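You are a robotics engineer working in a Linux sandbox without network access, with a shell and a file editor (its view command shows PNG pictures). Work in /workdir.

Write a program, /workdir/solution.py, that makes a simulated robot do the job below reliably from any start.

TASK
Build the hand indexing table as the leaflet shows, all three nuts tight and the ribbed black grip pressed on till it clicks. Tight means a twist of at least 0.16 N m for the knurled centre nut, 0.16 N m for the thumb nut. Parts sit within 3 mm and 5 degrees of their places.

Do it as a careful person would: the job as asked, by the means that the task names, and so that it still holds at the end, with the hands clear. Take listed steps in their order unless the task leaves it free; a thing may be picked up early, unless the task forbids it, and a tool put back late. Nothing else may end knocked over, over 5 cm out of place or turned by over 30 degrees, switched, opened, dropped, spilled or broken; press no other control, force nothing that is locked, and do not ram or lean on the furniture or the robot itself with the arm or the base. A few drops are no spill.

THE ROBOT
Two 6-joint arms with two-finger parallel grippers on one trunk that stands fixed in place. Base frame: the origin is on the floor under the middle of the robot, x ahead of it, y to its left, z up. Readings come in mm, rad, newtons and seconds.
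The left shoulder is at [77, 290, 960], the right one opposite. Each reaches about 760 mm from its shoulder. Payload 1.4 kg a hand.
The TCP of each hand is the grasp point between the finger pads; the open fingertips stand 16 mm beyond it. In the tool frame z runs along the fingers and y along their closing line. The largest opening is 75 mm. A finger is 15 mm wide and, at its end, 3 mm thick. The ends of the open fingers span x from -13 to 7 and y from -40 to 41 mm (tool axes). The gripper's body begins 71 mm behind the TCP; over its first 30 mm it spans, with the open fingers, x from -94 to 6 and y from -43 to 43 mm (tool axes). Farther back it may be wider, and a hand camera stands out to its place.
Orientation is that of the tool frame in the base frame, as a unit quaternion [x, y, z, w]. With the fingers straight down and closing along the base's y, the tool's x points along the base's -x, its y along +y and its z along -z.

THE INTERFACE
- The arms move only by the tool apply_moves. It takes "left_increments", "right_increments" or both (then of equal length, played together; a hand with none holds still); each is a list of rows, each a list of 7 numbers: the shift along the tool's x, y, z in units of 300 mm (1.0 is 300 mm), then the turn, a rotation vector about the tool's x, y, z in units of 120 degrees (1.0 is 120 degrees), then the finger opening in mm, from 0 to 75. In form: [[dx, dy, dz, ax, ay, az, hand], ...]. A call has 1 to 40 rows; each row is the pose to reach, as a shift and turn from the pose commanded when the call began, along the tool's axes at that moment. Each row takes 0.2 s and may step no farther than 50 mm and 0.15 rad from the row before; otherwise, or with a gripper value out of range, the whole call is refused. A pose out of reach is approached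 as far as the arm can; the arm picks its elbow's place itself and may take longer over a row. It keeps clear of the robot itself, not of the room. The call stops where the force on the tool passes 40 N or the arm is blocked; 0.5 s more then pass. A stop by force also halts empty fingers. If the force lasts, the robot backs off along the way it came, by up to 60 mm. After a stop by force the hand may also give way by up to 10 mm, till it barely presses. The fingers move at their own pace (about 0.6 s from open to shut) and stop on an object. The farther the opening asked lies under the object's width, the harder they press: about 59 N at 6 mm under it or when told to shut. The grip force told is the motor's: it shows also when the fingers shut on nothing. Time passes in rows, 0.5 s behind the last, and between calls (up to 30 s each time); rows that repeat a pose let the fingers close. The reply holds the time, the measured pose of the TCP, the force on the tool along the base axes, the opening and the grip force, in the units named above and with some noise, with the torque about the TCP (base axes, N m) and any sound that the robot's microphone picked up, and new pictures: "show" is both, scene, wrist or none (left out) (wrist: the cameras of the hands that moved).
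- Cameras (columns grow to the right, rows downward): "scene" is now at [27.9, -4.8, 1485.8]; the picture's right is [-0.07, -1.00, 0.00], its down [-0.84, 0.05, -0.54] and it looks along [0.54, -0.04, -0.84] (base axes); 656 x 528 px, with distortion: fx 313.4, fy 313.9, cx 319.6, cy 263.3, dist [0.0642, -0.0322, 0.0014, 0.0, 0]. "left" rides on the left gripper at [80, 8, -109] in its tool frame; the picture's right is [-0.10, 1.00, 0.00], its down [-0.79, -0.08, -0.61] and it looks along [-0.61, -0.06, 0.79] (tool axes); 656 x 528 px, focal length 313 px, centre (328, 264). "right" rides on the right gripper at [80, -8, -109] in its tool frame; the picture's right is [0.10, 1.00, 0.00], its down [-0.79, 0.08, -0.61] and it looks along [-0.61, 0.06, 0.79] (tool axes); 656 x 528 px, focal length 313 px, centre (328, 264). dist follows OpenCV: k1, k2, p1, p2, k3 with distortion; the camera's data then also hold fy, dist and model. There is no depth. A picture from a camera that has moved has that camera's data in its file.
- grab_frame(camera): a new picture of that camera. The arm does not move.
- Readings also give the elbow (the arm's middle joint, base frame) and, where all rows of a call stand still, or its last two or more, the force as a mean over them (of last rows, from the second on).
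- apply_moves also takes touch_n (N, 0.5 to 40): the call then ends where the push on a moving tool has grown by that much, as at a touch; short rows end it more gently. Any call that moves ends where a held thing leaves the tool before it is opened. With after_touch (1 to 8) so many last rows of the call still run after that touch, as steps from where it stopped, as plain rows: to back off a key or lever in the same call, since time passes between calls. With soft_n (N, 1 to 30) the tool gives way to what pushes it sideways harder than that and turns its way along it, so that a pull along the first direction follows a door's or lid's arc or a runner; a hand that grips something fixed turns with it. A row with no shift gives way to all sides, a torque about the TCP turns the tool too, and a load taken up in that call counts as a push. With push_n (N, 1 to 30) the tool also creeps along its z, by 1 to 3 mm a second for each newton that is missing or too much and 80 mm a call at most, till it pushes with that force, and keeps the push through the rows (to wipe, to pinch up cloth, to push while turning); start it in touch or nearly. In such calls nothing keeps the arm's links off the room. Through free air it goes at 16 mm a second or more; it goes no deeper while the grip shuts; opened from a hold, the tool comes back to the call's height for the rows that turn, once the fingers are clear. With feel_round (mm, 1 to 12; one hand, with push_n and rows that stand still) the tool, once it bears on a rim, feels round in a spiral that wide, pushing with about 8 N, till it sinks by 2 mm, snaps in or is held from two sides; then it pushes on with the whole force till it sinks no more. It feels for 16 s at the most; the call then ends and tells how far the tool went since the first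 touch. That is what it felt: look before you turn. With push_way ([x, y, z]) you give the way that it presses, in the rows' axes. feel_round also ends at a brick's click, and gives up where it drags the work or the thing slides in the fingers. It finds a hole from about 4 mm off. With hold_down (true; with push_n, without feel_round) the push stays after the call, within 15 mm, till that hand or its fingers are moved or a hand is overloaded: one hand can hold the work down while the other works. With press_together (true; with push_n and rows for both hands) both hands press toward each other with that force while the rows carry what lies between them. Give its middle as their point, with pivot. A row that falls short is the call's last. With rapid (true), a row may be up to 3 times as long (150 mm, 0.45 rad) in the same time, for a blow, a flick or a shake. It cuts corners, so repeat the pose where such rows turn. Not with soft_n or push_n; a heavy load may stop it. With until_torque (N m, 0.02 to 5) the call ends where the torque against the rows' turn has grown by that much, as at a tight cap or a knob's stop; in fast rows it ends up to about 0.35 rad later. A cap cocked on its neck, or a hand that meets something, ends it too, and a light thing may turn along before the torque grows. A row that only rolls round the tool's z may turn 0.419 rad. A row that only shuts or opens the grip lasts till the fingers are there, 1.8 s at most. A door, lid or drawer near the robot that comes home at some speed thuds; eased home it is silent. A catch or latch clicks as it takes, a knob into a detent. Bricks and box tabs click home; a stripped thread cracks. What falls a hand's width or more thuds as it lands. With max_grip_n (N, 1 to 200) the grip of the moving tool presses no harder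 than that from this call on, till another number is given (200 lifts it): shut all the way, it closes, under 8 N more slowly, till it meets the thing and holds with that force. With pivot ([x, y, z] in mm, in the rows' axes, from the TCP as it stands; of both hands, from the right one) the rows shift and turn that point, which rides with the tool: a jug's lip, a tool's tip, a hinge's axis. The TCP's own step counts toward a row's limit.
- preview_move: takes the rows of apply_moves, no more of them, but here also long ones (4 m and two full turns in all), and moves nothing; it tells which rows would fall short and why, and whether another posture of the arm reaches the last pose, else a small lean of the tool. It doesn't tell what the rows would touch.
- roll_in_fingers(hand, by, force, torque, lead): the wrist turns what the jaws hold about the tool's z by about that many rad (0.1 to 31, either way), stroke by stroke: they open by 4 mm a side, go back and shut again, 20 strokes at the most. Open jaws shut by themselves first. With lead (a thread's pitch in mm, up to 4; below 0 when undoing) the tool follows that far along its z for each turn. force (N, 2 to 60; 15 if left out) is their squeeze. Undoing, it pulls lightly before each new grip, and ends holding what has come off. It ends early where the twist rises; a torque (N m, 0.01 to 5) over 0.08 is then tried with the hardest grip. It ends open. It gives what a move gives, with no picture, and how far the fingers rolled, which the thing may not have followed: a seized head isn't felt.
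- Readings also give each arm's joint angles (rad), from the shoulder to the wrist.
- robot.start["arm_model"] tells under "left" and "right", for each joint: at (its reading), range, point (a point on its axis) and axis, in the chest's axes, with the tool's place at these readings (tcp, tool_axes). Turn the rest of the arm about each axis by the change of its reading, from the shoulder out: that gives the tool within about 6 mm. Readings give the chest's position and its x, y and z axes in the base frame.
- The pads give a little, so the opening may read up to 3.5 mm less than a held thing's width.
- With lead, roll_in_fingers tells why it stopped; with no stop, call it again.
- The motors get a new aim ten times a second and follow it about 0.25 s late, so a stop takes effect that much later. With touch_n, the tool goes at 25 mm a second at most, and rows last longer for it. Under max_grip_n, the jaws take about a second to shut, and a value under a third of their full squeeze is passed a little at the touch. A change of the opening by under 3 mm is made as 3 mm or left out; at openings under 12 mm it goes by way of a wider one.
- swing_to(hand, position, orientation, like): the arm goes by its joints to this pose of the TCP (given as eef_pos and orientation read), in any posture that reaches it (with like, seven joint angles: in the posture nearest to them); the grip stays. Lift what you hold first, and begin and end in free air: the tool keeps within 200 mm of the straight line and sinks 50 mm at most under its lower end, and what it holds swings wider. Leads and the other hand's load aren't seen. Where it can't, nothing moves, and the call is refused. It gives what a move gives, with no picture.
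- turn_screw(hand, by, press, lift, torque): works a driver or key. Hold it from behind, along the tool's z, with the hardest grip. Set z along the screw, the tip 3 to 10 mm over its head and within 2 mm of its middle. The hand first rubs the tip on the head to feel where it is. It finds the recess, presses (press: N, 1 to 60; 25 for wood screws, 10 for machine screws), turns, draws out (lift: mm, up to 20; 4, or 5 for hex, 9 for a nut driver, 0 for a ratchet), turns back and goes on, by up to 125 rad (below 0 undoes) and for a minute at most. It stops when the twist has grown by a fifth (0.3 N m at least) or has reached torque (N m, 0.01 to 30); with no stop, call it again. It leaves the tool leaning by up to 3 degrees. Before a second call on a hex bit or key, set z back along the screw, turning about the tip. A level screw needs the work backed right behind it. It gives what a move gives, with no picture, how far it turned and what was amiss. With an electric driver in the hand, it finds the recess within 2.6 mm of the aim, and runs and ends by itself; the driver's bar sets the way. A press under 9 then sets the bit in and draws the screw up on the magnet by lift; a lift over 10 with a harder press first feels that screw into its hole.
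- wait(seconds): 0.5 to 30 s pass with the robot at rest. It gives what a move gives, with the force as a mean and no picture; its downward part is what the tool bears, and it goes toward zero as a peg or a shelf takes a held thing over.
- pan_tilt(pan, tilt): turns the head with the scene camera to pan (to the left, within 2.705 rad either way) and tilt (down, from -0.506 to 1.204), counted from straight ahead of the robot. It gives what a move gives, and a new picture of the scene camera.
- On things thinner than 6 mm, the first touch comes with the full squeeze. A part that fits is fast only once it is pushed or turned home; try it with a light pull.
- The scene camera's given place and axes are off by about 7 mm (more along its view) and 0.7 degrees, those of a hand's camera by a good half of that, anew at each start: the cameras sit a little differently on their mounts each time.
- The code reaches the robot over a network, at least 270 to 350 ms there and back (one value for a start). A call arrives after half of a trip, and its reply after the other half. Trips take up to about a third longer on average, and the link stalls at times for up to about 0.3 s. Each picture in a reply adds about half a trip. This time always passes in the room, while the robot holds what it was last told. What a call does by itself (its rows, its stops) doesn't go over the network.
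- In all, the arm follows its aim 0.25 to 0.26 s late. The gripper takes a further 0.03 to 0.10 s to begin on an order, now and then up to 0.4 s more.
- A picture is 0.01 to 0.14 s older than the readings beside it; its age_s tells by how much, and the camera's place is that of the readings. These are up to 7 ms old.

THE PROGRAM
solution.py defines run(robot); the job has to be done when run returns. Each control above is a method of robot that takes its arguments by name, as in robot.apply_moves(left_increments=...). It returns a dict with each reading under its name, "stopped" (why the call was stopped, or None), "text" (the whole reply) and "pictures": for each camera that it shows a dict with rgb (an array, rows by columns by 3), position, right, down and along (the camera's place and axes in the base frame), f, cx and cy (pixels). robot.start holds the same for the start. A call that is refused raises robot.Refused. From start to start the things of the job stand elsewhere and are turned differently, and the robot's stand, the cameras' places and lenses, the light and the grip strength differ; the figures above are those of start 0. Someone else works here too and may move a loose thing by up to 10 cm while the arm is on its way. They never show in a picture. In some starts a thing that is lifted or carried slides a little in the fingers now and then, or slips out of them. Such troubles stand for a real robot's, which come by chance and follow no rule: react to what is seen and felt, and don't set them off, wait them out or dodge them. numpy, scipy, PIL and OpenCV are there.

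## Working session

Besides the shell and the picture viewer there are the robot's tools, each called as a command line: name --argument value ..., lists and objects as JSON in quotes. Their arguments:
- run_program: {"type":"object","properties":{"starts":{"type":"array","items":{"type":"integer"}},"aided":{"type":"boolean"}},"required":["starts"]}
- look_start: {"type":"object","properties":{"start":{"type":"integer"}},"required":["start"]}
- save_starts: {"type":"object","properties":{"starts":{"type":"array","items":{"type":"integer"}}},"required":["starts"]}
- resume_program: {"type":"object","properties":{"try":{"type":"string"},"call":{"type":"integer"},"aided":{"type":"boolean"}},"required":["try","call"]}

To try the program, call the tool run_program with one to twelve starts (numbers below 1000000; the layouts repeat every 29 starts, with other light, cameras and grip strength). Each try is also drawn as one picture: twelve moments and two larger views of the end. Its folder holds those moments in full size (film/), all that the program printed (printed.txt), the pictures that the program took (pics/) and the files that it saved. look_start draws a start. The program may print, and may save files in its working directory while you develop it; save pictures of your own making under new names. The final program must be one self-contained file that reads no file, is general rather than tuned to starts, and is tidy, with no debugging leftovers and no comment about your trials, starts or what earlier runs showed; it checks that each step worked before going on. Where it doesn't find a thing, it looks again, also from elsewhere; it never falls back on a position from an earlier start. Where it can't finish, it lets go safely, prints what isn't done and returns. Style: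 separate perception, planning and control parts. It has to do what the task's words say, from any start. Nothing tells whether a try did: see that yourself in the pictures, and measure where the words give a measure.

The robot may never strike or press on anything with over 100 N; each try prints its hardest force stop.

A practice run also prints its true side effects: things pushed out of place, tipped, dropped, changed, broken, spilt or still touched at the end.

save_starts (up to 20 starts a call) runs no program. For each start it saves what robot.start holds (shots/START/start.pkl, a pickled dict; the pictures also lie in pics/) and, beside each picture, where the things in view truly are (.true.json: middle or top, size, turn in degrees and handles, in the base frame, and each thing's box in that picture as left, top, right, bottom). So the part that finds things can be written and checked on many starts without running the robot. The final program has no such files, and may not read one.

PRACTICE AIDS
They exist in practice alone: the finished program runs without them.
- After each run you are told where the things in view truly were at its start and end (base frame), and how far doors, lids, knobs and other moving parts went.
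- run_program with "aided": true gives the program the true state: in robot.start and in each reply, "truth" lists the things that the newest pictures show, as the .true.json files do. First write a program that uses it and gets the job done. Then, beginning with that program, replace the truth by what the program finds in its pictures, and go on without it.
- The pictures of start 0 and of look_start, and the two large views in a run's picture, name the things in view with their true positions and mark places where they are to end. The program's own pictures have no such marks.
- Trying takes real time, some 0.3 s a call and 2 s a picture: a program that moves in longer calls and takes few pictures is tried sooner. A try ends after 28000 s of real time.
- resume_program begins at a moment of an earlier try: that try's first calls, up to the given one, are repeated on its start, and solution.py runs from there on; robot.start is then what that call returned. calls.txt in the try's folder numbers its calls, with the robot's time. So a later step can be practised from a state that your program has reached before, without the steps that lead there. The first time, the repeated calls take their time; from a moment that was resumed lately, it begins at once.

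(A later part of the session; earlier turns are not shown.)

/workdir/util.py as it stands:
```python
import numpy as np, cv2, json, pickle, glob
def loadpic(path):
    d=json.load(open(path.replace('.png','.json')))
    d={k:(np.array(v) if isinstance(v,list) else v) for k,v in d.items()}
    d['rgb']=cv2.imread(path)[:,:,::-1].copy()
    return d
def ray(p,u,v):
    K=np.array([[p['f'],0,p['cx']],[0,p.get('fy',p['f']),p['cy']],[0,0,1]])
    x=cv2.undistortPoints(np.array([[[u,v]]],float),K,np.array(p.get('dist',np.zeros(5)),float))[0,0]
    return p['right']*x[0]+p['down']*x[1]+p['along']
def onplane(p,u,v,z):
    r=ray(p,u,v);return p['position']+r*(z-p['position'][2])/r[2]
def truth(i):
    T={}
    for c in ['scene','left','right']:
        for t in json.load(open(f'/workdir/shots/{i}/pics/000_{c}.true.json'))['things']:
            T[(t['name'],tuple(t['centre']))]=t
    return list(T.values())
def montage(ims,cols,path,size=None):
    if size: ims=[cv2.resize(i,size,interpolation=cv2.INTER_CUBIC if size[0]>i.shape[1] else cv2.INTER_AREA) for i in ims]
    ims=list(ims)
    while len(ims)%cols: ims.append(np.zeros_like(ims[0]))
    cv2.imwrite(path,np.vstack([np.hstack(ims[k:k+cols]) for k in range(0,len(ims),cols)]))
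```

```bash
cd /workdir && cat pv.py mo.py hu.py | head -80; ls runs/037_start131/pics | tail -8; ls runs/037_start135/pics | tail -8; cat src/f_world.py
```

```text
# pv.py run lo hi [cols]: the raw pictures of these calls
from dv import *
run=sys.argv[1];pf=picfiles(run)
ns=[int(x) for x in sys.argv[2].split(',')] if ',' in sys.argv[2] else [n for n in pf if int(sys.argv[2])<=n<=int(sys.argv[3])]
ims=[]
for n in ns:
    n=min(pf,key=lambda k:abs(k-n));im=cv2.imread(pf[n][1]);cv2.putText(im,f'{n} {pf[n][0]}',(5,25),0,.9,(0,0,255),2);ims.append(im)
k=len(ims);cols=1 if k==1 else 2 if k<=4 else 3 if k<=9 else 4;w=min(656,1300//cols)
montage(ims,cols,'m.png',(w,w*528//656));print(ns)
import sys,glob,cv2,numpy as np
from util import montage
d=sys.argv[1] if '/' in sys.argv[1] else sorted(glob.glob(f'runs/{int(sys.argv[1]):03d}_*'))[0]
lo,hi=(int(sys.argv[2]),int(sys.argv[3])) if len(sys.argv)>3 else (0,9999)
pat=sys.argv[4] if len(sys.argv)>4 else ''
fs=[f for f in sorted(glob.glob(d+'/o[0-9]*.jpg')) if lo<=int(f.split('/')[-1][1:5])<=hi and any(p in f.split('/')[-1] for p in pat.split(','))]
n=len(fs);cols=min(n,3 if n<=6 else 4 if n<=12 else 5);sz=420 if n<=6 else 350 if n<=12 else 290
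montage([cv2.imread(f) for f in fs[:25]],cols,'m.png',(sz,sz));print(n)
from dv import *
import solution as S
S.log=lambda *a: print(*a) if ('hunt' in str(a[0]) or 'spot' in str(a[0])) and VERB[0] else None
VERB=[1]
def fixup(J):
    for p in J.world.parts:
        if p.rest is None: p.rest=p.stander.rests[0]
        p.sought=int(p.sought)*0
    return J
def eye2(J,run,n):
    side,f,_=picfiles(run)[n];arm=J.hands.arms[side=='right']
    F,R=fits(run);w=[x for x in F if x['n']==n]
    arm.width=w[0]['width'] if w else 75
    v=View(util.loadpic(f));arm.q=arm.chain.inverse(v.T@inv(arm.model.nominal_mount),reached=True);e=Eye(arm,v,J.world);e.see_base();return e
def build(J,run,ns,part):
    H=Hunt(part,J.world)
    for n in ns:
        e=eye2(J,run,n);e.camera;H.add(e.view,e.others(part,False))
    return H
def pics(H,T,size=330): return [S._draw(sh.view,[(H.shape,inv(sh.view.T)@T,sh.others)],size) for sh in H.shots]
201_right.json
201_right.png
204_left.json
204_left.png
206_left.json
206_left.png
213_left.json
213_left.png
257_right.json
257_right.png
259_right.json
259_right.png
265_right.json
265_right.png
267_right.json
267_right.png


# ======================================================================================
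# Perception III: what lies where on the bench, kept up to date from all three cameras
# ======================================================================================

Match = namedtuple("Match", "quality expected fit")
WORK_AREA = np.array([170, -560]), np.array([850, 620])
APRON = 265  # mm of bench before the spindle


def spread(R, shift, turn):
    """The covariance of a body's twist, from deviations along and about its parent's axes."""
    both = np.kron(np.eye(2), R)
    return both.T @ np.diag(np.r_[np.broadcast_to(shift, 3), np.broadcast_to(turn, 3) * DEG] ** 2) @ both


def model_noise(T, share):
    """What a small error in a body's size does to its pose before the camera."""
    toward = np.r_[inv(T)[:3, 3] * share, 0, 0, 0]
    return np.outer(toward, toward) + spread(np.eye(3), 0.1, 0.08)


def depth_off(T, goal, way, eye):
    """How far a body seen at T is short of goal, given that it is on the way there and that its distance from the
    eye is uncertain."""
    off, ray = (goal - T)[:3, 3], unit(T[:3, 3] - eye)
    across = ray - way * (ray @ way)
    return (off - ray * np.clip(off @ across / (across @ across + 0.03), -7, 7)) @ way


def nearest(poses, T):
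    """Of several poses the one that is turned least from T."""
    return poses[np.einsum("nij,ij->n", poses[:, :3, :3], T[:3, :3]).argmax()]


def level(T, rest):
    """The pose nearest to T in which a body lies as in rest."""
    return pose([*T[:2, 3], rest[2, 3]], rot(Z * heading(T @ inv(rest))) @ rest[:3, :3])


@dataclass(eq=False)
class Part:
    kind: Kind
    T: np.ndarray = None  # None while it is in a hand or its place isn't known
    rest: Rest = None  # the way of lying that it is nearest to
    perched: bool = False  # whether it leans, or lies on something else than the bench
    in_holder: bool = False
    checked: bool = False  # whether a hand's camera has seen it where it is
    sought: int = 0  # how often it has been looked for in vain
    last: np.ndarray = None  # where it was before it was lost
    seat: np.ndarray = None  # the pose on the table that it has been brought to
    fitted: bool = False
    dragged: float = 0.0  # mm in all
    mishaps: Counter = field(default_factory=Counter)  # costs for the arms and grasps that didn't work with it

    def __post_init__(self):
        self.rest = self.stander.rests[0]

    def lose(self, last):
        self.T, self.last, self.seat, self.fitted = None, last, None, False

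    def put(self, T, doubt):
        """Notes that it is at a pose, give or take so many mm and thrice as many degrees."""
        twins, rests = T @ self.stander.same, self.stander.rests
        heights = twins[:, 2, :3] @ np.transpose([rest.down for rest in rests])
        twin, rest = np.unravel_index(heights.argmin(), heights.shape)
        self.rest, T = rests[rest], twins[twin]
        lying, centre = level(T, self.rest.T), pose(self.kind.shape.middle)
        self.perched = bool(np.any(np.greater(apart(lying @ centre, T @ centre), (doubt, 3 * doubt * DEG))))
        self.T, self.checked, self.sought = T if self.perched else lying, True, 0

    @property
    def stander(self):
        """The kind of the thing that touches the bench."""
        return self.kind.holder if self.in_holder else self.kind

    @property
    def shape(self):
        return self.kind.nested if self.in_holder else self.kind.shape

    @property
    def middle(self):
        return carry(self.T, self.kind.shape.middle)

    @property
    def loose(self):
        return self.T is not None and self.seat is None

    @property
    def overturned(self):
        return self.rest in self.kind.rests[1:]

    def holds(self):
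        """The grasps that suit how it lies, and the turns of the part after which they suit as well."""
        if self.overturned:
            return self.rest.grasps, self.rest.same
        return self.kind.grasps + (self.rest.grasps if self.perched else []), self.kind.same


class World:
    def __init__(self):
        self.base = self.leaflet = None
        self.parts = [Part(kind, in_holder=bool(kind.holder)) for kind in STEPS for _ in kind.seats] + [Part(GEAR)]

    def parts_of(self, kind):
        return [part for part in self.parts if part.kind is kind]

    def bodies(self, but=None):
        """All known bodies in the room; of the part left out, its holder stays."""
        known = [(BASE, self.base), (LEAFLET, self.leaflet)]
        known += [(part.shape, part.T) for part in self.parts if part is not but]
        if but is not None and but.in_holder:
            known.append((but.kind.holder.shape, but.T))
        return [(shape, T) for shape, T in known if T is not None]

    def lift(self, part):
        """Notes that a part is being taken up."""
        if part.in_holder:
            self.parts.append(Part(part.kind.holder, part.T, checked=True))
            part.in_holder, part.rest = False, part.kind.rests[0]
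        part.lose(part.T)

    def touches(self, part, T):
        """Whether a part would touch a known thing at a pose."""
        return any(gap(part.shape, T, *body, 7) < 6 for body in self.bodies(part))

    def nests(self, part):
        """Poses in which a part would lie in its holder again."""
        return [holder.T @ pose(along * Y) for holder in self.parts_of(part.kind.holder) if holder.loose
                for along in (-14, -7, 0, 7, 14)]

    def on_bench(self, points):
        """Which of some points lie over the part of the bench that is worked on."""
        offsets = (points - self.base[:3, 3])[..., :2]
        return ((offsets > [5 - APRON, -480]) & (offsets < [230, 358])).all(-1)

    def open_seats(self, part):
        """The places on the table that are still to be filled by a part of this kind."""
        taken = [other.seat[:3, 3] for other in self.parts_of(part.kind)
                 if other is not part and other.seat is not None]
        seats = [self.base @ seat for seat in part.kind.seats]
        return [seat for seat in seats if all(np.linalg.norm(seat[:3, 3] - place) > 5 for place in taken)]

    def needed(self, kinds):
        """The bodies that parts of some kinds make up on their way to their seats."""
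        return [(kind.shape, shifted(self.base @ seat, -kind.way * short))
                for kind in kinds for seat in kind.seats for short in (0, kind.entry + 6)]

    def foreseen(self, kind):
        """The world as it will be when it is a kind's turn."""
        later = copy(self)
        later.parts = [copy(part) if part.kind in STEPS[:STEPS.index(kind)] else part for part in self.parts]
        for part in [part for part in later.parts if part not in self.parts and part.seat is None]:
            later.lift(part)
            part.T = part.seat = later.open_seats(part)[0]
        return later

    def find_fixtures(self, view, hands):
        """Finds the base and the leaflet in a picture of the whole bench."""
        camera, on_bench = inv(view.T), pose(BENCH * Z)
        hidden = view.cover([(shape, camera @ T) for shape, T in hands])
        found = search(view, BASE, on_bench, (-0.4, 0.4), *WORK_AREA, hidden, 1)
        if not found or found[0][0] < 0.55:
            return False
        fit = locate(view, BASE, camera @ found[0][1], spread(np.eye(3), [8, 8, 0.1], [0.1, 0.1, 5]), reach=4)
        base = level(view.T @ fit.T, on_bench)
        found = search(view, LEAFLET_FOOT, on_bench, (-0.4, 0.4), base[:2, 3] + [60, -350], base[:2, 3] + [450, 350],
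                       hidden | view.cover([(BASE, fit.T)]), 1)
        if not found or fit.support < 0.25:
            return False
        cov = spread(np.eye(3), [8, 15, 0.5], [0.3, 0.3, 3])
        fit = max((locate(view, LEAFLET, camera @ found[0][1] @ pose(y * Y), cov, reach=6)
                   for y in range(-175, 176, 25)), key=lambda fit: fit.support)
        self.base, self.leaflet = base, level(view.T @ fit.T, on_bench)
        return fit.support > 0.57

    def survey(self, view, hands):
        """Looks over the whole bench for the table's parts, largest first, and then for other things."""
        for part in sorted(self.parts, key=lambda part: -np.prod(part.kind.shape.size) * bool(part.kind.seats)):
            hidden = view.cover([(shape, inv(view.T) @ T) for shape, T in self.bodies() + hands], 1)
            yaws = (-0.9, 0.9) if part.in_holder else part.rest.yaws
            found = search(view, part.shape, part.rest.T, yaws, *WORK_AREA, hidden, 1)
            part.T = next((T for score, T in found if score > 0.4), None)


class Eye:
    """One picture from a hand's camera, and what it tells about the arm and the things in it."""

    def __init__(self, arm, view, world):
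        self.arm, self.model, self.view, self.world, self.q = arm, arm.model, view, world, arm.q
        self.model.moved_to(self.q)

    @property
    def camera(self):
        self.view.T = self.model.camera(self.q)
        return self.view.T

    def hand(self):
        tool = inv(self.model.mount())
        return [(finger_shape(round(self.arm.width)), tool), (PALM, tool)]

    def others(self, part=None, load=True):
        """All that may hide a part, or the base when there is none, in the camera's frame."""
        camera, arm = inv(self.camera), self.arm
        bodies = [(shape, camera @ T) for shape, T in self.world.bodies(part) if part or shape is not BASE]
        if arm.load and load:
            bodies.append((arm.load.part.kind.shape, inv(self.model.mount()) @ arm.load.T))
        return self.hand() + bodies

    def see_hand(self):
        """Corrects the camera's mount by the hand's own edges."""
        marks = hand_marks(round(self.arm.width))
        expected = self.model.expect(lambda x: inv(self.model.mount(x)), spread(np.eye(3), [0.4, 0.4, 0.7], 0.15))
        T, cov, _ = expected
        starts = [None] + [slide(self.view, marks, shifted(T, Z * z), cov, (), 24) for z in (-8, -4, 0, 4, 8)]
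        fit = max((fit_edges(self.view, marks, T, cov, start=start) for start in starts), key=lambda fit: fit.support)
        if fit.support > 0.35:
            self.model.learn(expected, fit)
        return fit.support > 0.35

    def expect(self, T, shift=0, turn=0, share=0.001):
        noise = model_noise(inv(self.camera) @ T, share) + spread(T[:3, :3], shift, turn)
        return self.model.expect(lambda x: inv(self.model.camera(self.q, x)) @ T, noise)

    def see_base(self):
        """Corrects the arm's model by the base; tells whether it was seen well."""
        base, others = self.world.base, self.others()
        expected = self.expect(base)
        T, cov, _ = expected
        fits = [locate(self.view, BASE, T, cov, others)]
        if np.trace(cov[:3, :3]) > 4 ** 2:
            fits += [fit_edges(self.view, BASE, T, cov, self.hand(), (20, 12, 6, 3.5, 2.5), rough)
                     for rough in home_in(self.view, BASE, T, cov, self.view.cover(self.hand()), 3)]
        fit = max(fits, key=lambda fit: fit.support)
        if fit.support > 0.35 and fit.count > 120:
            self.model.learn(expected, fit)
            return True
        return False

    def match(self, part, radius):
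        """The best Match for a part that lies on the bench within a radius of where it was."""
        others = [body for body in self.others(part) if not (part.in_holder and body[0] is part.kind.holder.shape)]
        hidden, centre, best = self.view.cover(others), part.middle[:2], Match(0, None, None)
        yaws = heading(part.T) + np.array([-0.7, 0.7]) if part.in_holder else part.rest.yaws
        found = search(self.view, part.shape, part.rest.T, yaws, centre - radius, centre + radius, hidden, 2)
        for rough in [part.T] + [T for score, T in found if score > 0.35]:
            for twist in part.kind.twists:
                turned = spin(Z, twist * DEG, carry(rough, part.kind.shape.middle)) @ rough
                expected = self.expect(turned, [5, 5, 0.2], [0.3, 0.3, 15], 0.006)
                fit = locate(self.view, part.shape, *expected[:2], others)
                support = fit.support / (1 if part.in_holder else part.kind.crispness)
                if fit.count > 40 and support > 0.25:
                    in_view = 0.3 if fit.count > 300 and support > 0.4 else 0.7
                    colour = likeness(self.view, *template(self.view, part.shape, fit.T), hidden, in_view)
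                    colour += 0.3 * ramp(support, 0.55, 0.65) * (fit.count > 90)  # glare may wash the colour out
                    best = max(best, Match(support * colour, expected, fit), key=lambda match: match.quality)
        return best

    def see_part(self, part, radius):
        """Finds a loose part within a radius of where it was; tells whether it did."""
        if part.perched:
            return self.see_perched(part)
        match = self.match(part, radius)
        if match.quality <= 0.15:
            return False
        self.model.learn(match.expected, match.fit)
        seen = level(self.camera @ match.fit.T, part.rest.T)
        part.T, part.checked = seen if part.in_holder else nearest(seen @ part.rest.alike, part.T), True
        return True

    def see_perched(self, part):
        fit = locate(self.view, part.shape, *self.expect(part.T, 1.5, 2, 0.004)[:2], self.others(part))
        seen = fit.support > 0.3 * part.kind.crispness and fit.count > 30
        if seen:
            part.T = self.camera @ fit.T
        return seen

    def vacant(self, part):
        """Whether bare bench shows where a part should lie."""
        points, colour = template(self.view, part.shape, inv(self.camera) @ part.T)
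        pixels = self.view.project(points[colour > 0])
        u, v = pixels[self.view.shows(pixels)].round().astype(int).T
        bench = self.view.colours[v, u, 0] * ~self.view.cover(self.others(part))[v, u]
        return bench.sum() > 0.6 * len(pixels)

    def see_around(self, point, but=None):
        """Checks the loose parts round a point; one that has gone from its place and isn't near it is lost."""
        for part in self.world.parts:
            if part is but or not part.loose or np.linalg.norm(part.middle - point) > 140:
                continue
            middle = carry(inv(self.camera), part.middle)
            if middle[2] > 100 and self.view.shows(self.view.project(middle), 25) and not self.see_part(part, 15):
                if self.vacant(part) and not self.see_part(part, 120):
                    part.lose(part.T)

    def see_load(self):
        """Measures how the held part sits in the fingers; tells whether it was seen there. Its distance from the
        camera shows poorly, so half of that is taken from where it was gripped."""
        load, camera = self.arm.load, inv(self.model.mount())
        shape, others, R = load.part.kind.shape, self.others(load.part, False), load.T[:3, :3]
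        firm = locate(self.view, shape, camera @ load.gripped, spread(R, [1.2, 0.5, 1.2], [0.7, 1.5, 0.7]), others)
        slid = locate(self.view, shape, camera @ load.T, spread(R, [4, 0.7, 4], [2, 8, 2]), others)
        fit = slid if slid.support > firm.support + 0.06 else firm
        if fit.support < 0.4:
            swung = max((locate(self.view, shape, camera @ T, spread(T[:3, :3], [3, 0.7, 3], [2, 6, 2]), others)
                         for T in spin(Y, np.arange(-60, 61, 10) * DEG, 10 * Z) @ load.first),
                        key=lambda fit: fit.support * (fit.count > 40))
            if swung.count > 40 and swung.support > max(0.35, fit.support + 0.12):
                fit, load.gripped = swung, inv(camera) @ swung.T
        if fit.support < 0.22:
            return False
        ray = unit(fit.T[:3, 3])
        load.T = inv(camera) @ shifted(fit.T, 0.5 * ray * (ray @ (camera @ load.gripped - fit.T)[:3, 3]))
        if fit is slid:
            load.gripped = load.T
        return True

    def see_seated(self, part):
        """How far a part is short of its seat; None unless it is seen straight on the way there."""
        kind, others = part.kind, self.others(part)
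        fits = [locate(self.view, kind.shape, *self.expect(shifted(part.seat, -kind.way * short),
                                                           0.5 + 2 * np.abs(kind.way), 0.7, 0.003)[:2], others)
                for short in np.arange(0, min(kind.entry, 30) + 1, 5)]
        best = max(fits, key=lambda fit: fit.support * (fit.count > 30))
        askew = locate(self.view, kind.shape, *self.expect(part.seat, 3, 5, 0.004)[:2], others)
        if best.count <= 30 or best.support < max(0.22, askew.support - 0.16):
            return None
        short = depth_off(self.camera @ best.T, part.seat, kind.way, self.camera[:3, 3])
        sure = best.support + 0.5 * contrast(self.view, kind.shape, best.T, others) > 0.33
        return short if sure and short > -4 else None

    def see_turn(self, part):
        """The angle by which a seated part is turned about the vertical from the nearest heading that it may have."""
        others = self.others(part)
        fit = max((locate(self.view, part.shape, *self.expect(T, 0.7, [0.5, 0.5, 6], 0.003)[:2], others)
                   for T in part.seat @ spin(Z, np.multiply(part.kind.twists, DEG))), key=lambda fit: fit.support)
        return wrap(heading(self.camera @ fit.T) - heading(part.seat), 2 * np.pi / len(part.kind.alike))
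```

```bash
cd /workdir && export OMP_NUM_THREADS=1 OPENBLAS_NUM_THREADS=1 && python3 pv.py 037_start131 170,172,178,179 && cp m.png m1.png && python3 pv.py 037_start135 220,222,228,230 && cp m.png m2.png && python3 mo.py runs/037_start131 170 182 && cp m.png m3.png; python3 mo.py runs/037_start135 220 232
```

```text
[170, 172, 178, 179]
[220, 222, 228, 230]
3
5
```

View /workdir/m1.png

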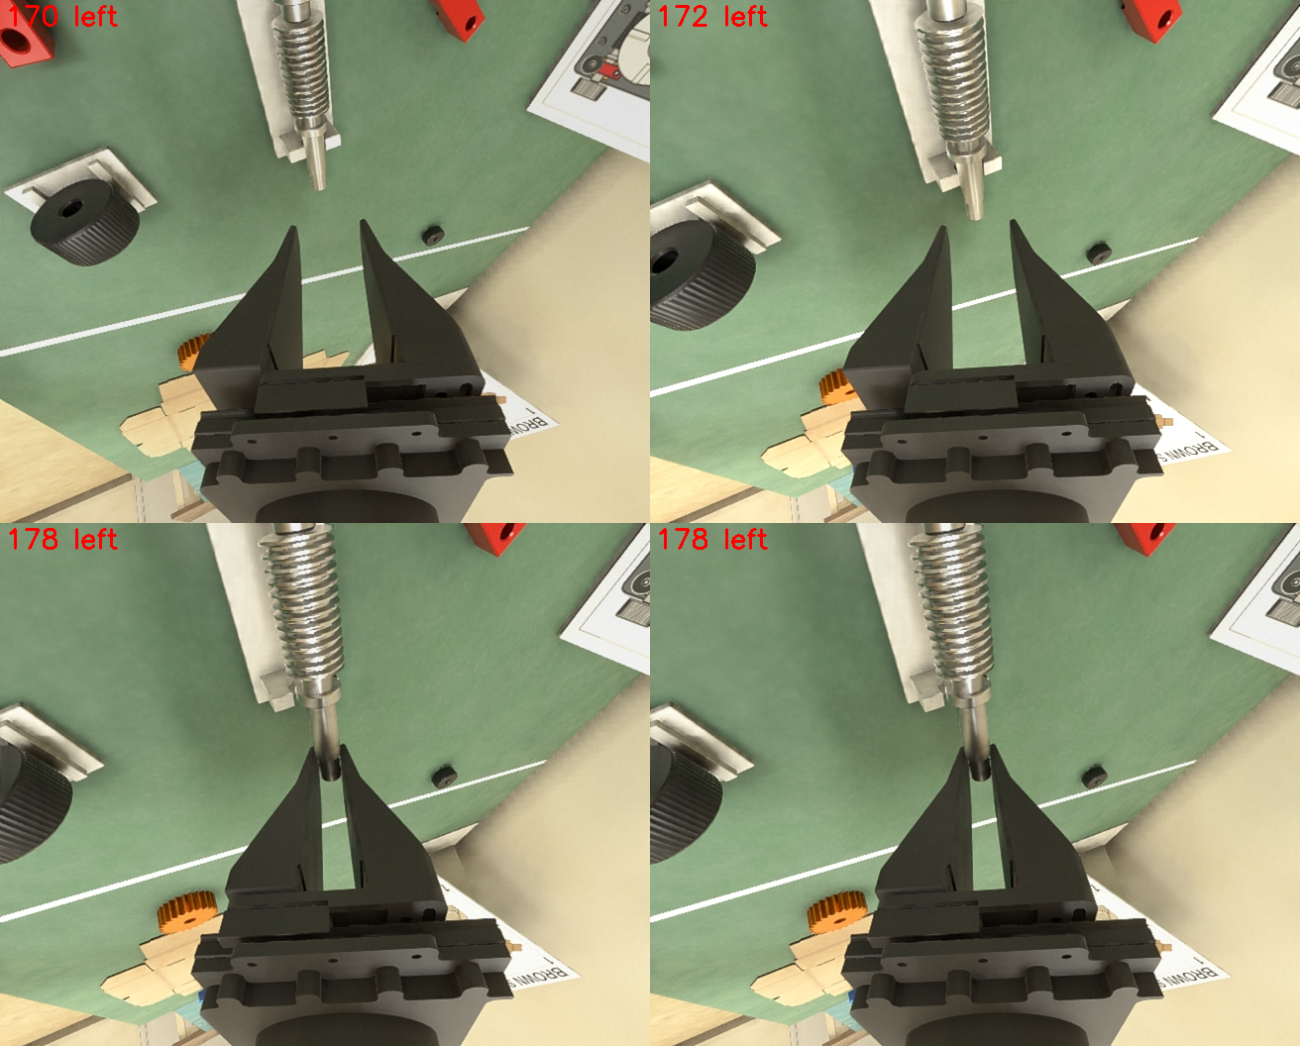

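View /workdir/m2.png

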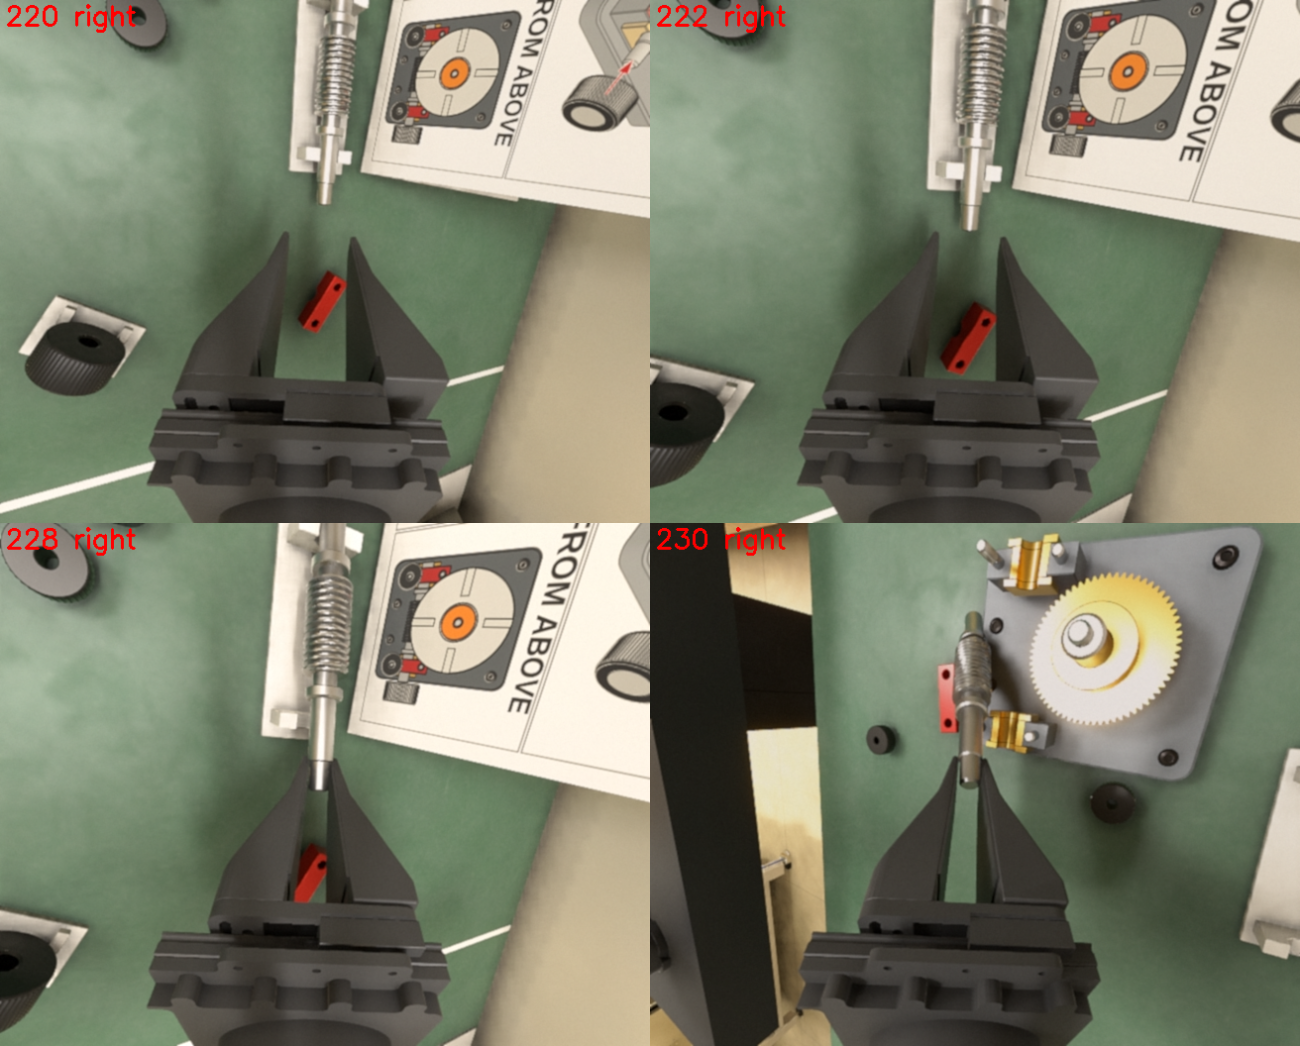

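```bash
cd /workdir && cat src/d_parts.py && grep -n "WORM\|worm" src/b_models.py; grep -h "== worm shaft" runs/03[0-7]*/log.txt | awk '{print $4,$5,$6,$7,$8}' | sort | uniq -c
```

```text
# ======================================================================================
# Models: the kinds of part, how they may lie, how they may be held and where they go
# ======================================================================================

LEANS = np.arange(-20, 51, 5)


@dataclass(eq=False)
class Grasp:
    T: np.ndarray  # the tool's pose in the part's frame
    width: float
    cost: float


def leaning(lean):
    """The hand's orientation with the fingers down and leaning by so many degrees towards x, the camera behind."""
    return rot(-Y * lean * DEG) @ np.diag([-1.0, 1, -1])


def pinches(at, width, yaw=0, leans=LEANS, cost=0.0):
    """Grasps from above with the fingers' lowest point over at; with yaw 0 they close along y."""
    grasps = []
    for lean in leans:
        R, tip = leaning(lean), np.array([2, 0, 6.2 * np.sign(lean)]) * np.sin(lean * DEG)
        grasps.append(Grasp(flat(*at, yaw * DEG) @ pose(tip - 15.5 * R[:, 2], R), width, cost + (lean / 25) ** 2))
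    return grasps


def turns(axis, degrees):
    return spin(axis, np.arange(0, 360, degrees) * DEG)


def set_down(shape, R):
    """The pose in which a shape that is turned by R touches the bench, with its middle over the origin."""
    return pose([*-(R @ shape.middle)[:2], BENCH - (shape.corners @ R[2]).min()], R)


class Rest:
    """A way in which a part may lie on the bench: with a direction of its own pointing down."""

    def __init__(self, kind, down):
        self.kind, self.down = kind, down
        axis = X if down[2] else np.cross(down, -Z)
        R = rot(axis * np.arccos(-down[2]))
        self.T = pose((set_down(kind.shape, R)[2, 3] + kind.underside) * Z, R)
        self.same, self.alike = (some[some[:, :3, :3] @ down @ down > 0.999] for some in (kind.same, kind.alike))
        self.yaws = (0, 2 * np.pi / len(self.same) if len(self.same) <= 2 else 0)  # headings that look different

    @cached_property
    def grasps(self):
        """Plain grasps from above, deep and shallow ones."""
        corners = carry(self.T, self.kind.shape.corners)
        middle, size = carry(self.T, self.kind.shape.middle), np.ptp(corners, axis=0)
        return [Grasp(inv(self.T) @ grasp.T, width, grasp.cost)
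                for height, cost in ((3, 1.5), (max(size[2] - 9, 7), 2.5))
                for yaw, width in ((0, size[1]), (90, size[0])) if width < 55
                for grasp in pinches([*middle[:2], BENCH + height], width, yaw, cost=cost)]

    @cached_property
    def tippings(self):
        """Grasps in which the part can be tipped by a right angle towards its usual rest, with its pose after it."""
        shape, down, found = self.kind.shape, self.down, []
        others = [rest.down for rest in self.kind.rests[:2] if abs(rest.down @ down) < 0.01]
        for new_down in others[:1]:
            reaches = [n * min(((shape.corners - shape.middle) @ n).max() - 6.9, 5) for n in (down, new_down)]
            for before, after in ((-38, 46), (46, -38)):
                z = np.cos(before * DEG) * down + np.sin(abs(before) * DEG) * new_down
                x = np.sign(before) * unit(down - z * (z @ down))
                R = np.c_[x, np.cross(z, x), z]
                grasp = Grasp(pose(shape.middle + sum(reaches) - 15.5 * z, R), np.ptp(shape.corners @ R[:, 1]), 0)
                found.append((grasp, set_down(shape, leaning(after) @ R.T)))
        return found


@dataclass(eq=False)
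class Kind:
    name: str
    shape: Shape
    weight: float  # N
    seats: list = ()  # places in the table's frame; none for a thing that is no part of the table
    grasps: list = ()
    same: np.ndarray = field(default_factory=lambda: turns(Z, 180))  # the turns after which it is held the same way
    alike: np.ndarray = None  # the turns after which it may be fitted just as well
    entry: float = 0.0  # how far from its seat it first meets the table
    way: np.ndarray = field(default_factory=lambda: -Z)  # the direction in which it goes on
    falls: tuple = ()  # the directions that may point down after a fall; first one at right angles to -z
    underside: float = 0.0  # how far it reaches below its shape
    twists: tuple = (0,)  # degrees by which a rough look may mistake its heading
    crispness: float = 1.0  # how clearly its edges show on the bench
    squeeze: float = 0.0  # of a nut: the grip in N with which the fingers slip on it only when it is well tight
    holder: "Kind" = None  # what it lies in at first; both have the same frame

    def __post_init__(self):
        self.alike = self.same if self.alike is None else self.alike
        self.rests = [Rest(self, down) for down in (-Z, *self.falls)]
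        if self.holder:
            self.nested = Shape(self.shape.edged + self.holder.shape.edged, self.shape.marks, self.shape.plain)


def both_sides(x, z):
    return [pose((x, s * PEDESTAL_Y, z)) for s in (1, -1)]


GEAR = Kind("sample gear", gear_shape(), 1.0, same=turns(Z, 10))
CRADLE = Kind("worm's cradle", Shape(cradle_solids()), 0.4, same=turns(Z, 360), underside=3.3)
STAND = Kind("grip's stand", Shape(stand_solids()), 0.2, same=turns(Z, 360), underside=3)
BEARING = Kind("thrust bearing", bearing_shape(), 1.6, [pose(14 * Z)], pinches((0, 0, 4), 47),
               np.vstack([turns(Z, 10), turns(Z, 10) @ spin(X, np.pi, 8.5 * Z)]), entry=79, falls=(X,))
WHEEL = Kind("worm wheel", wheel_shape(), 4.2, [pose(31 * Z)], pinches((0, 0, 15.5), 35), turns(Z, 10),
             entry=62, falls=(Z,), crispness=0.8)
SHELL = Kind("half shell", shell_shape(), 0.3, both_sides(WORM_X, 20.7),
             pinches((0, 0, 3), 22.5) + pinches((0, 0, 3), 26, 90, cost=1), entry=16, falls=(X, Y, Z), twists=(0, 90))
WORM = Kind("worm shaft", worm_shape(), 1.9, [pose((WORM_X, 0, WORM_Z))],
            [g for yaw, cost in ((90, 1.5), (-90, 0)) for g in pinches((0, -68, -7), 10, yaw, LEANS[::2], cost)],
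            turns(Y, 7.5), entry=8, underside=-0.4, crispness=0.7, holder=CRADLE)
CLAMP = Kind("saddle clamp", clamp_shape(), 0.2, both_sides(WORM_X, 36.6),
             pinches((0, 0, 5), 48, 90) + pinches((-15, 0, 5), 14, cost=1) + pinches((15, 0, 5), 14, cost=1),
             entry=21.5, falls=(Y, Z, X))
THUMB_NUT = Kind("thumb nut", nut_shape(12.3, 7, 3.15, "dark"), 0.2, both_sides(WORM_X - PIN_SPACING, 53),
                 pinches((0, 0, 3.5), 24), turns(Z, 10), entry=5.2, falls=(X, Z), squeeze=38)
GRIP = Kind("hand grip", grip_shape(), 0.3, [pose((WORM_X, -72, WORM_Z))],
            [g for yaw in (90, -90) for g in pinches((0, -1, -8), 40, yaw, np.arange(-20, 41, 10))],
            turns(Y, 7.5), entry=14, way=Y, falls=(Y, -Y), holder=STAND)
PLATE = Kind("face plate", plate_shape(), 2.5, [pose(61 * Z)], pinches((0, 0, 14), 34.5), turns(Z, 10), turns(Z, 90),
             entry=32, falls=(Z,), twists=tuple(range(0, 90, 10)))
CENTRE_NUT = Kind("centre nut", nut_shape(15.85, 9, 4.15, "orange"), 0.3, [pose(87 * Z)], pinches((0, 0, 3.5), 31),
                  turns(Z, 10), entry=6, falls=(X, Z), squeeze=31)
STEPS = [BEARING, WHEEL, SHELL, WORM, CLAMP, THUMB_NUT, GRIP, PLATE, CENTRE_NUT]
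9:WORM_X, WORM_Z, PEDESTAL_Y, PIN_SPACING = -43.6, 36.6, 44.0, 17.0
30:        solids += [box((WORM_X + t * 10.4, WORM_X + t * 23.9), across, (14, 36.6), "grey") for t in (1, -1)]
31:        solids += [box((WORM_X - 10.4, WORM_X + 10.4), across, (14, 23.3), "grey"),
32:                   rod(2.85, (36.6, 45.8), "light", (WORM_X + PIN_SPACING, s * PEDESTAL_Y)),
33:                   rod(2.9, (36.6, 58.1), "light", (WORM_X - PIN_SPACING, s * PEDESTAL_Y))]
85:def worm_shape():
      1 shaft left final lean 10
      5 shaft left final lean 30
      4 shaft left final lean 38
      3 shaft left final lean 42
      2 shaft left final lean 45
      1 shaft left final lean 47
      2 shaft left final lean 48
      3 shaft left final lean 52
      1 shaft left final lean 53
      3 shaft right final lean 10
      7 shaft right final lean 12
      1 shaft right final lean 15
      7 shaft right final lean 18
      1 shaft right final lean 21
      1 shaft right final lean 29
      2 shaft right final lean 30
      1 shaft right final lean 36
      3 shaft right final lean 38
      1 shaft right final lean 45
      4 shaft right final lean 48
      1 shaft right final lean 53
      1 shaft right final lean 69
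```

```bash
cd /workdir && for r in runs/03[0-7]*; do [ -f $r/log.txt ] && awk -v r=$r '/== /{w=($3=="worm"&&$4=="shaft");l=$0} w&&/gripped/{print substr(r,6), l, "|", $3,$4,$5,$6} w&&/TROUBLE|AMEND|MISS/{print "      ",substr($0,1,100)}' $r/log.txt | uniq -f1; done | cut -c1-120; cat dv.py
```

```text
030_start62 [205] == worm shaft right final lean 48 t 496.6 | 9.0 52.7 room 5.2
030_start64 [218] == worm shaft right final lean 12 t 530.8 | 9.2 54.1 room 6.0
030_start66 [171] == worm shaft right final lean 38 t 442.1 | 11.0 50.0 room 6.0
       [143] TROUBLE it doesn't lie as it did a moment ago
030_start70 [148] == worm shaft right final lean 36 t 365.7 | 9.0 52.2 room 5.5
030_start78 [160] == worm shaft left final lean 30 t 374.5 | 9.1 57.9 room 6.0
032_start78 [203] == worm shaft left final lean 30 t 505.2 | 10.9 58.5 room 6.0
033_start29 [195] == worm shaft right final lean 45 t 457.1 | 9.2 59.3 room 6.0
033_start31 [170] == worm shaft left final lean 38 t 408.0 | 9.4 50.7 room 6.0
033_start33 [191] == worm shaft right final lean 48 t 474.4 | 10.8 53.1 room 5.2
033_start35 [305] == worm shaft right final lean 12 t 775.3 | 10.8 53.5 room 6.0
       [314] TROUBLE it has slid too far in the fingers
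033_start35 [326] == worm shaft right final lean 10 t 827.2 | 9.2 54.0 room 6.0
       [338] TROUBLE the right hand is held off its way
       [397] TROUBLE it isn't to be found
033_start37 [196] == worm shaft right final lean 38 t 512.6 | 9.2 49.9 room 6.0
033_start62 [196] == worm shaft right final lean 48 t 481.4 | 9.0 53.5 room 5.2
034_start35 [305] == worm shaft right final lean 12 t 775.3 | 9.2 54.5 room 6.0
       [316] TROUBLE laid down on purpose
034_start35 [328] == worm shaft right final lean 21 t 833.9 | 9.0 54.3 room 4.5
035_start100 [167] == worm shaft left final lean 42 t 418.5 | 8.9 59.0 room 5.5
035_start101 [175] == worm shaft right final lean 12 t 411.9 | 9.0 54.0 room 6.0
035_start102 [162] == worm shaft left final lean 30 t 379.7 | 11.0 56.2 room 6.0
035_start103 [146] == worm shaft right final lean 18 t 350.3 | 9.0 58.7 room 6.0
035_start104 [179] == worm shaft right final lean 18 t 432.4 | 9.1 49.9 room 6.0
035_start105 [187] == worm shaft right final lean 18 t 471.4 | 9.2 60.2 room 6.0
035_start106 [167] == worm shaft right final lean 30 t 401.9 | 9.4 56.6 room 6.0
035_start107 [160] == worm shaft left final lean 30 t 377.3 | 10.9 58.0 room 6.0
035_start108 [159] == worm shaft left final lean 52 t 372.3 | 9.1 51.8 room 6.0
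035_start109 [203] == worm shaft right final lean 53 t 473.4 | 10.8 58.2 room 6.0
035_start111 [195] == worm shaft left final lean 52 t 478.6 | 9.3 49.7 room 6.0
       [200] TROUBLE the left arm stopped: stopped in row 6 (left hand): the held thing left the tool; the 
       [258] TROUBLE it isn't to be found
       [263] TROUBLE the right arm stopped: stopped in row 21 (right hand): the arm was blocked; the comman
       [319] TROUBLE it isn't to be found
       [466] TROUBLE it isn't where it was
       [522] TROUBLE it isn't to be found
       [536] TROUBLE the right arm stopped: stopped in row 15 (right hand): the arm was blocked; the comman
       [595] TROUBLE it isn't to be found
036_start112 [215] == worm shaft left final lean 52 t 559.5 | 9.2 57.1 room 6.0
036_start113 [228] == worm shaft left final lean 45 t 597.7 | 9.3 55.1 room 6.0
036_start114 [184] == worm shaft right final lean 10 t 459.6 | 9.3 51.0 room 6.0
036_start115 [363] == worm shaft right final lean 10 t 1269.8 | 9.1 57.3 room 6.0
036_start117 [186] == worm shaft right final lean 15 t 483.8 | 9.2 58.3 room 6.0
       [193] TROUBLE let go on purpose
       [280] TROUBLE the worm shaft isn't to be found
       [369] TROUBLE it is gone
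036_start118 [201] == worm shaft left final lean 38 t 477.5 | 9.2 50.7 room 6.0
       [210] TROUBLE let go on purpose
036_start119 [169] == worm shaft left final lean 42 t 422.5 | 8.9 50.3 room 5.5
       [178] TROUBLE let go on purpose
036_start119 [198] == worm shaft left final lean 38 t 524.9 | 10.8 50.2 room 6.0
036_start120 [290] == worm shaft right final lean 48 t 808.1 | 9.1 53.4 room 5.2
036_start121 [260] == worm shaft left final lean 45 t 626.1 | 9.1 57.4 room 6.0
       [267] TROUBLE let go on purpose
036_start121 [285] == worm shaft left final lean 10 t 705.9 | 10.6 56.8 room 6.0
036_start122 [222] == worm shaft right final lean 12 t 572.0 | 9.2 54.0 room 6.0
036_start123 [170] == worm shaft left final lean 38 t 409.0 | 9.1 58.1 room 6.0
037_start124 [280] == worm shaft right final lean 38 t 813.6 | 9.3 50.0 room 6.0
037_start125 [228] == worm shaft right final lean 12 t 596.0 | 9.0 59.2 room 6.0
037_start126 [140] == worm shaft right final lean 18 t 366.2 | 9.1 57.7 room 6.0
       [148] TROUBLE let go on purpose
037_start126 [160] == worm shaft right final lean 69 t 438.7 | 9.1 58.1 room 6.0
037_start127 [220] == worm shaft left final lean 53 t 586.3 | 9.1 51.1 room 6.0
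       [228] TROUBLE let go on purpose
037_start127 [250] == worm shaft right final lean 29 t 693.0 | 18.9 51.0 room 6.0
037_start128 [225] == worm shaft left final lean 48 t 620.7 | 9.2 51.7 room 4.9
037_start129 [175] == worm shaft left final lean 42 t 407.2 | 10.7 58.8 room 5.5
037_start130 [178] == worm shaft right final lean 12 t 446.8 | 9.2 53.7 room 6.0
037_start131 [170] == worm shaft left final lean 30 t 431.1 | 11.0 55.8 room 6.0
       [179] TROUBLE the left hand is held off its way
       [181] TROUBLE there is no place to lay it down
037_start132 [187] == worm shaft right final lean 18 t 464.6 | 9.1 58.2 room 6.0
       [196] TROUBLE let go on purpose
037_start132 [218] == worm shaft left final lean 47 t 581.8 | 9.1 58.6 room 6.0
037_start133 [168] == worm shaft right final lean 18 t 407.3 | 9.2 49.7 room 6.0
037_start134 [338] == worm shaft right final lean 18 t 1004.6 | 9.1 59.8 room 5.8
037_start135 [220] == worm shaft right final lean 30 t 556.1 | 11.1 56.7 room 6.0
       [230]    AMEND False
       [230] TROUBLE it has slid too far in the fingers
       [231] TROUBLE there is no place to lay it down
# offline: the program with its dev tools, and snapshots of tries
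import glob,sys,pickle,json,time,types,os
os.makedirs('/tmp/dv',exist_ok=True);_cwd=os.getcwd();os.chdir('/tmp/dv')
_src=''.join(open(f).read() for f in sorted(glob.glob('/workdir/src/*.py')))+open('/workdir/dbg.py').read()
open('/workdir/built.py','w').write(_src)
_m=types.ModuleType('solution');sys.modules['solution']=_m;_m.RESUME=None
exec(compile(_src,'/workdir/built.py','exec'),_m.__dict__);os.chdir(_cwd)
_m_=_m;globals().update({k:v for k,v in _m.__dict__.items() if not k.startswith('__')})
sys.path.insert(0,'/workdir');import util
from util import montage
def snap(run,n=None):
    ns=sorted(int(f.split('snap')[-1][:-4]) for f in glob.glob(f'/workdir/runs/{run}/snap*.pkl'))
    k=max(x for x in ns if n is None or x<=n);return restore(f'/workdir/runs/{run}/snap{k}.pkl',None)[0]
def fits(run): return pickle.load(open(f'/workdir/runs/{run}/dbg.pkl','rb'))
nm={id(PLATFORM):'platf',id(WRIST):'wrist',**_m._name}
def why(P,T,op):
    r=[]
    for n,sh,m in(('fing',finger_shape(round(op)),0),('wrist',WRIST,6)):
        r.append((round(float(carry(T,sh.corners)[:,2].min()-BENCH-m),1),n,'bench'))
        for o,w in P.bodies: r.append((round(float(gap(sh,T,o,w,25)-m),1),n,nm.get(id(o))))
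    return min(r,key=lambda e:e[0])
_pc={}
def picfiles(run):
    if run not in _pc:
        d=f'/workdir/runs/{run}';F,R=fits(run);js={}
        for j in sorted(glob.glob(d+'/pics/*.json')):
            if 'true' not in j: js[tuple(np.round(json.load(open(j))['position'],1))]=j[:-5]+'.png'
        calls=[(n,r) for n,k,r in R if n!='preview_move'];n0=int(open(d+'/calls.txt').read().split('\n')[-2].split()[0])-len(calls)
        _pc[run]={n0+k+1:(c,js[tuple(np.round(p['position'],1))],r) for k,(n,r) in enumerate(calls) for c,p in r['pictures'].items()}
    return _pc[run]
def eye_at(J,run,n):
    side,f,_=picfiles(run)[n];arm=J.hands.arms[side=='right']
    F,R=fits(run);arm.width=[x for x in F if x['n']==n][0]['width']
    v=View(util.loadpic(f));arm.q=arm.chain.inverse(v.T@inv(arm.model.nominal_mount));e=Eye(arm,v,J.world);e.see_base();return e
```

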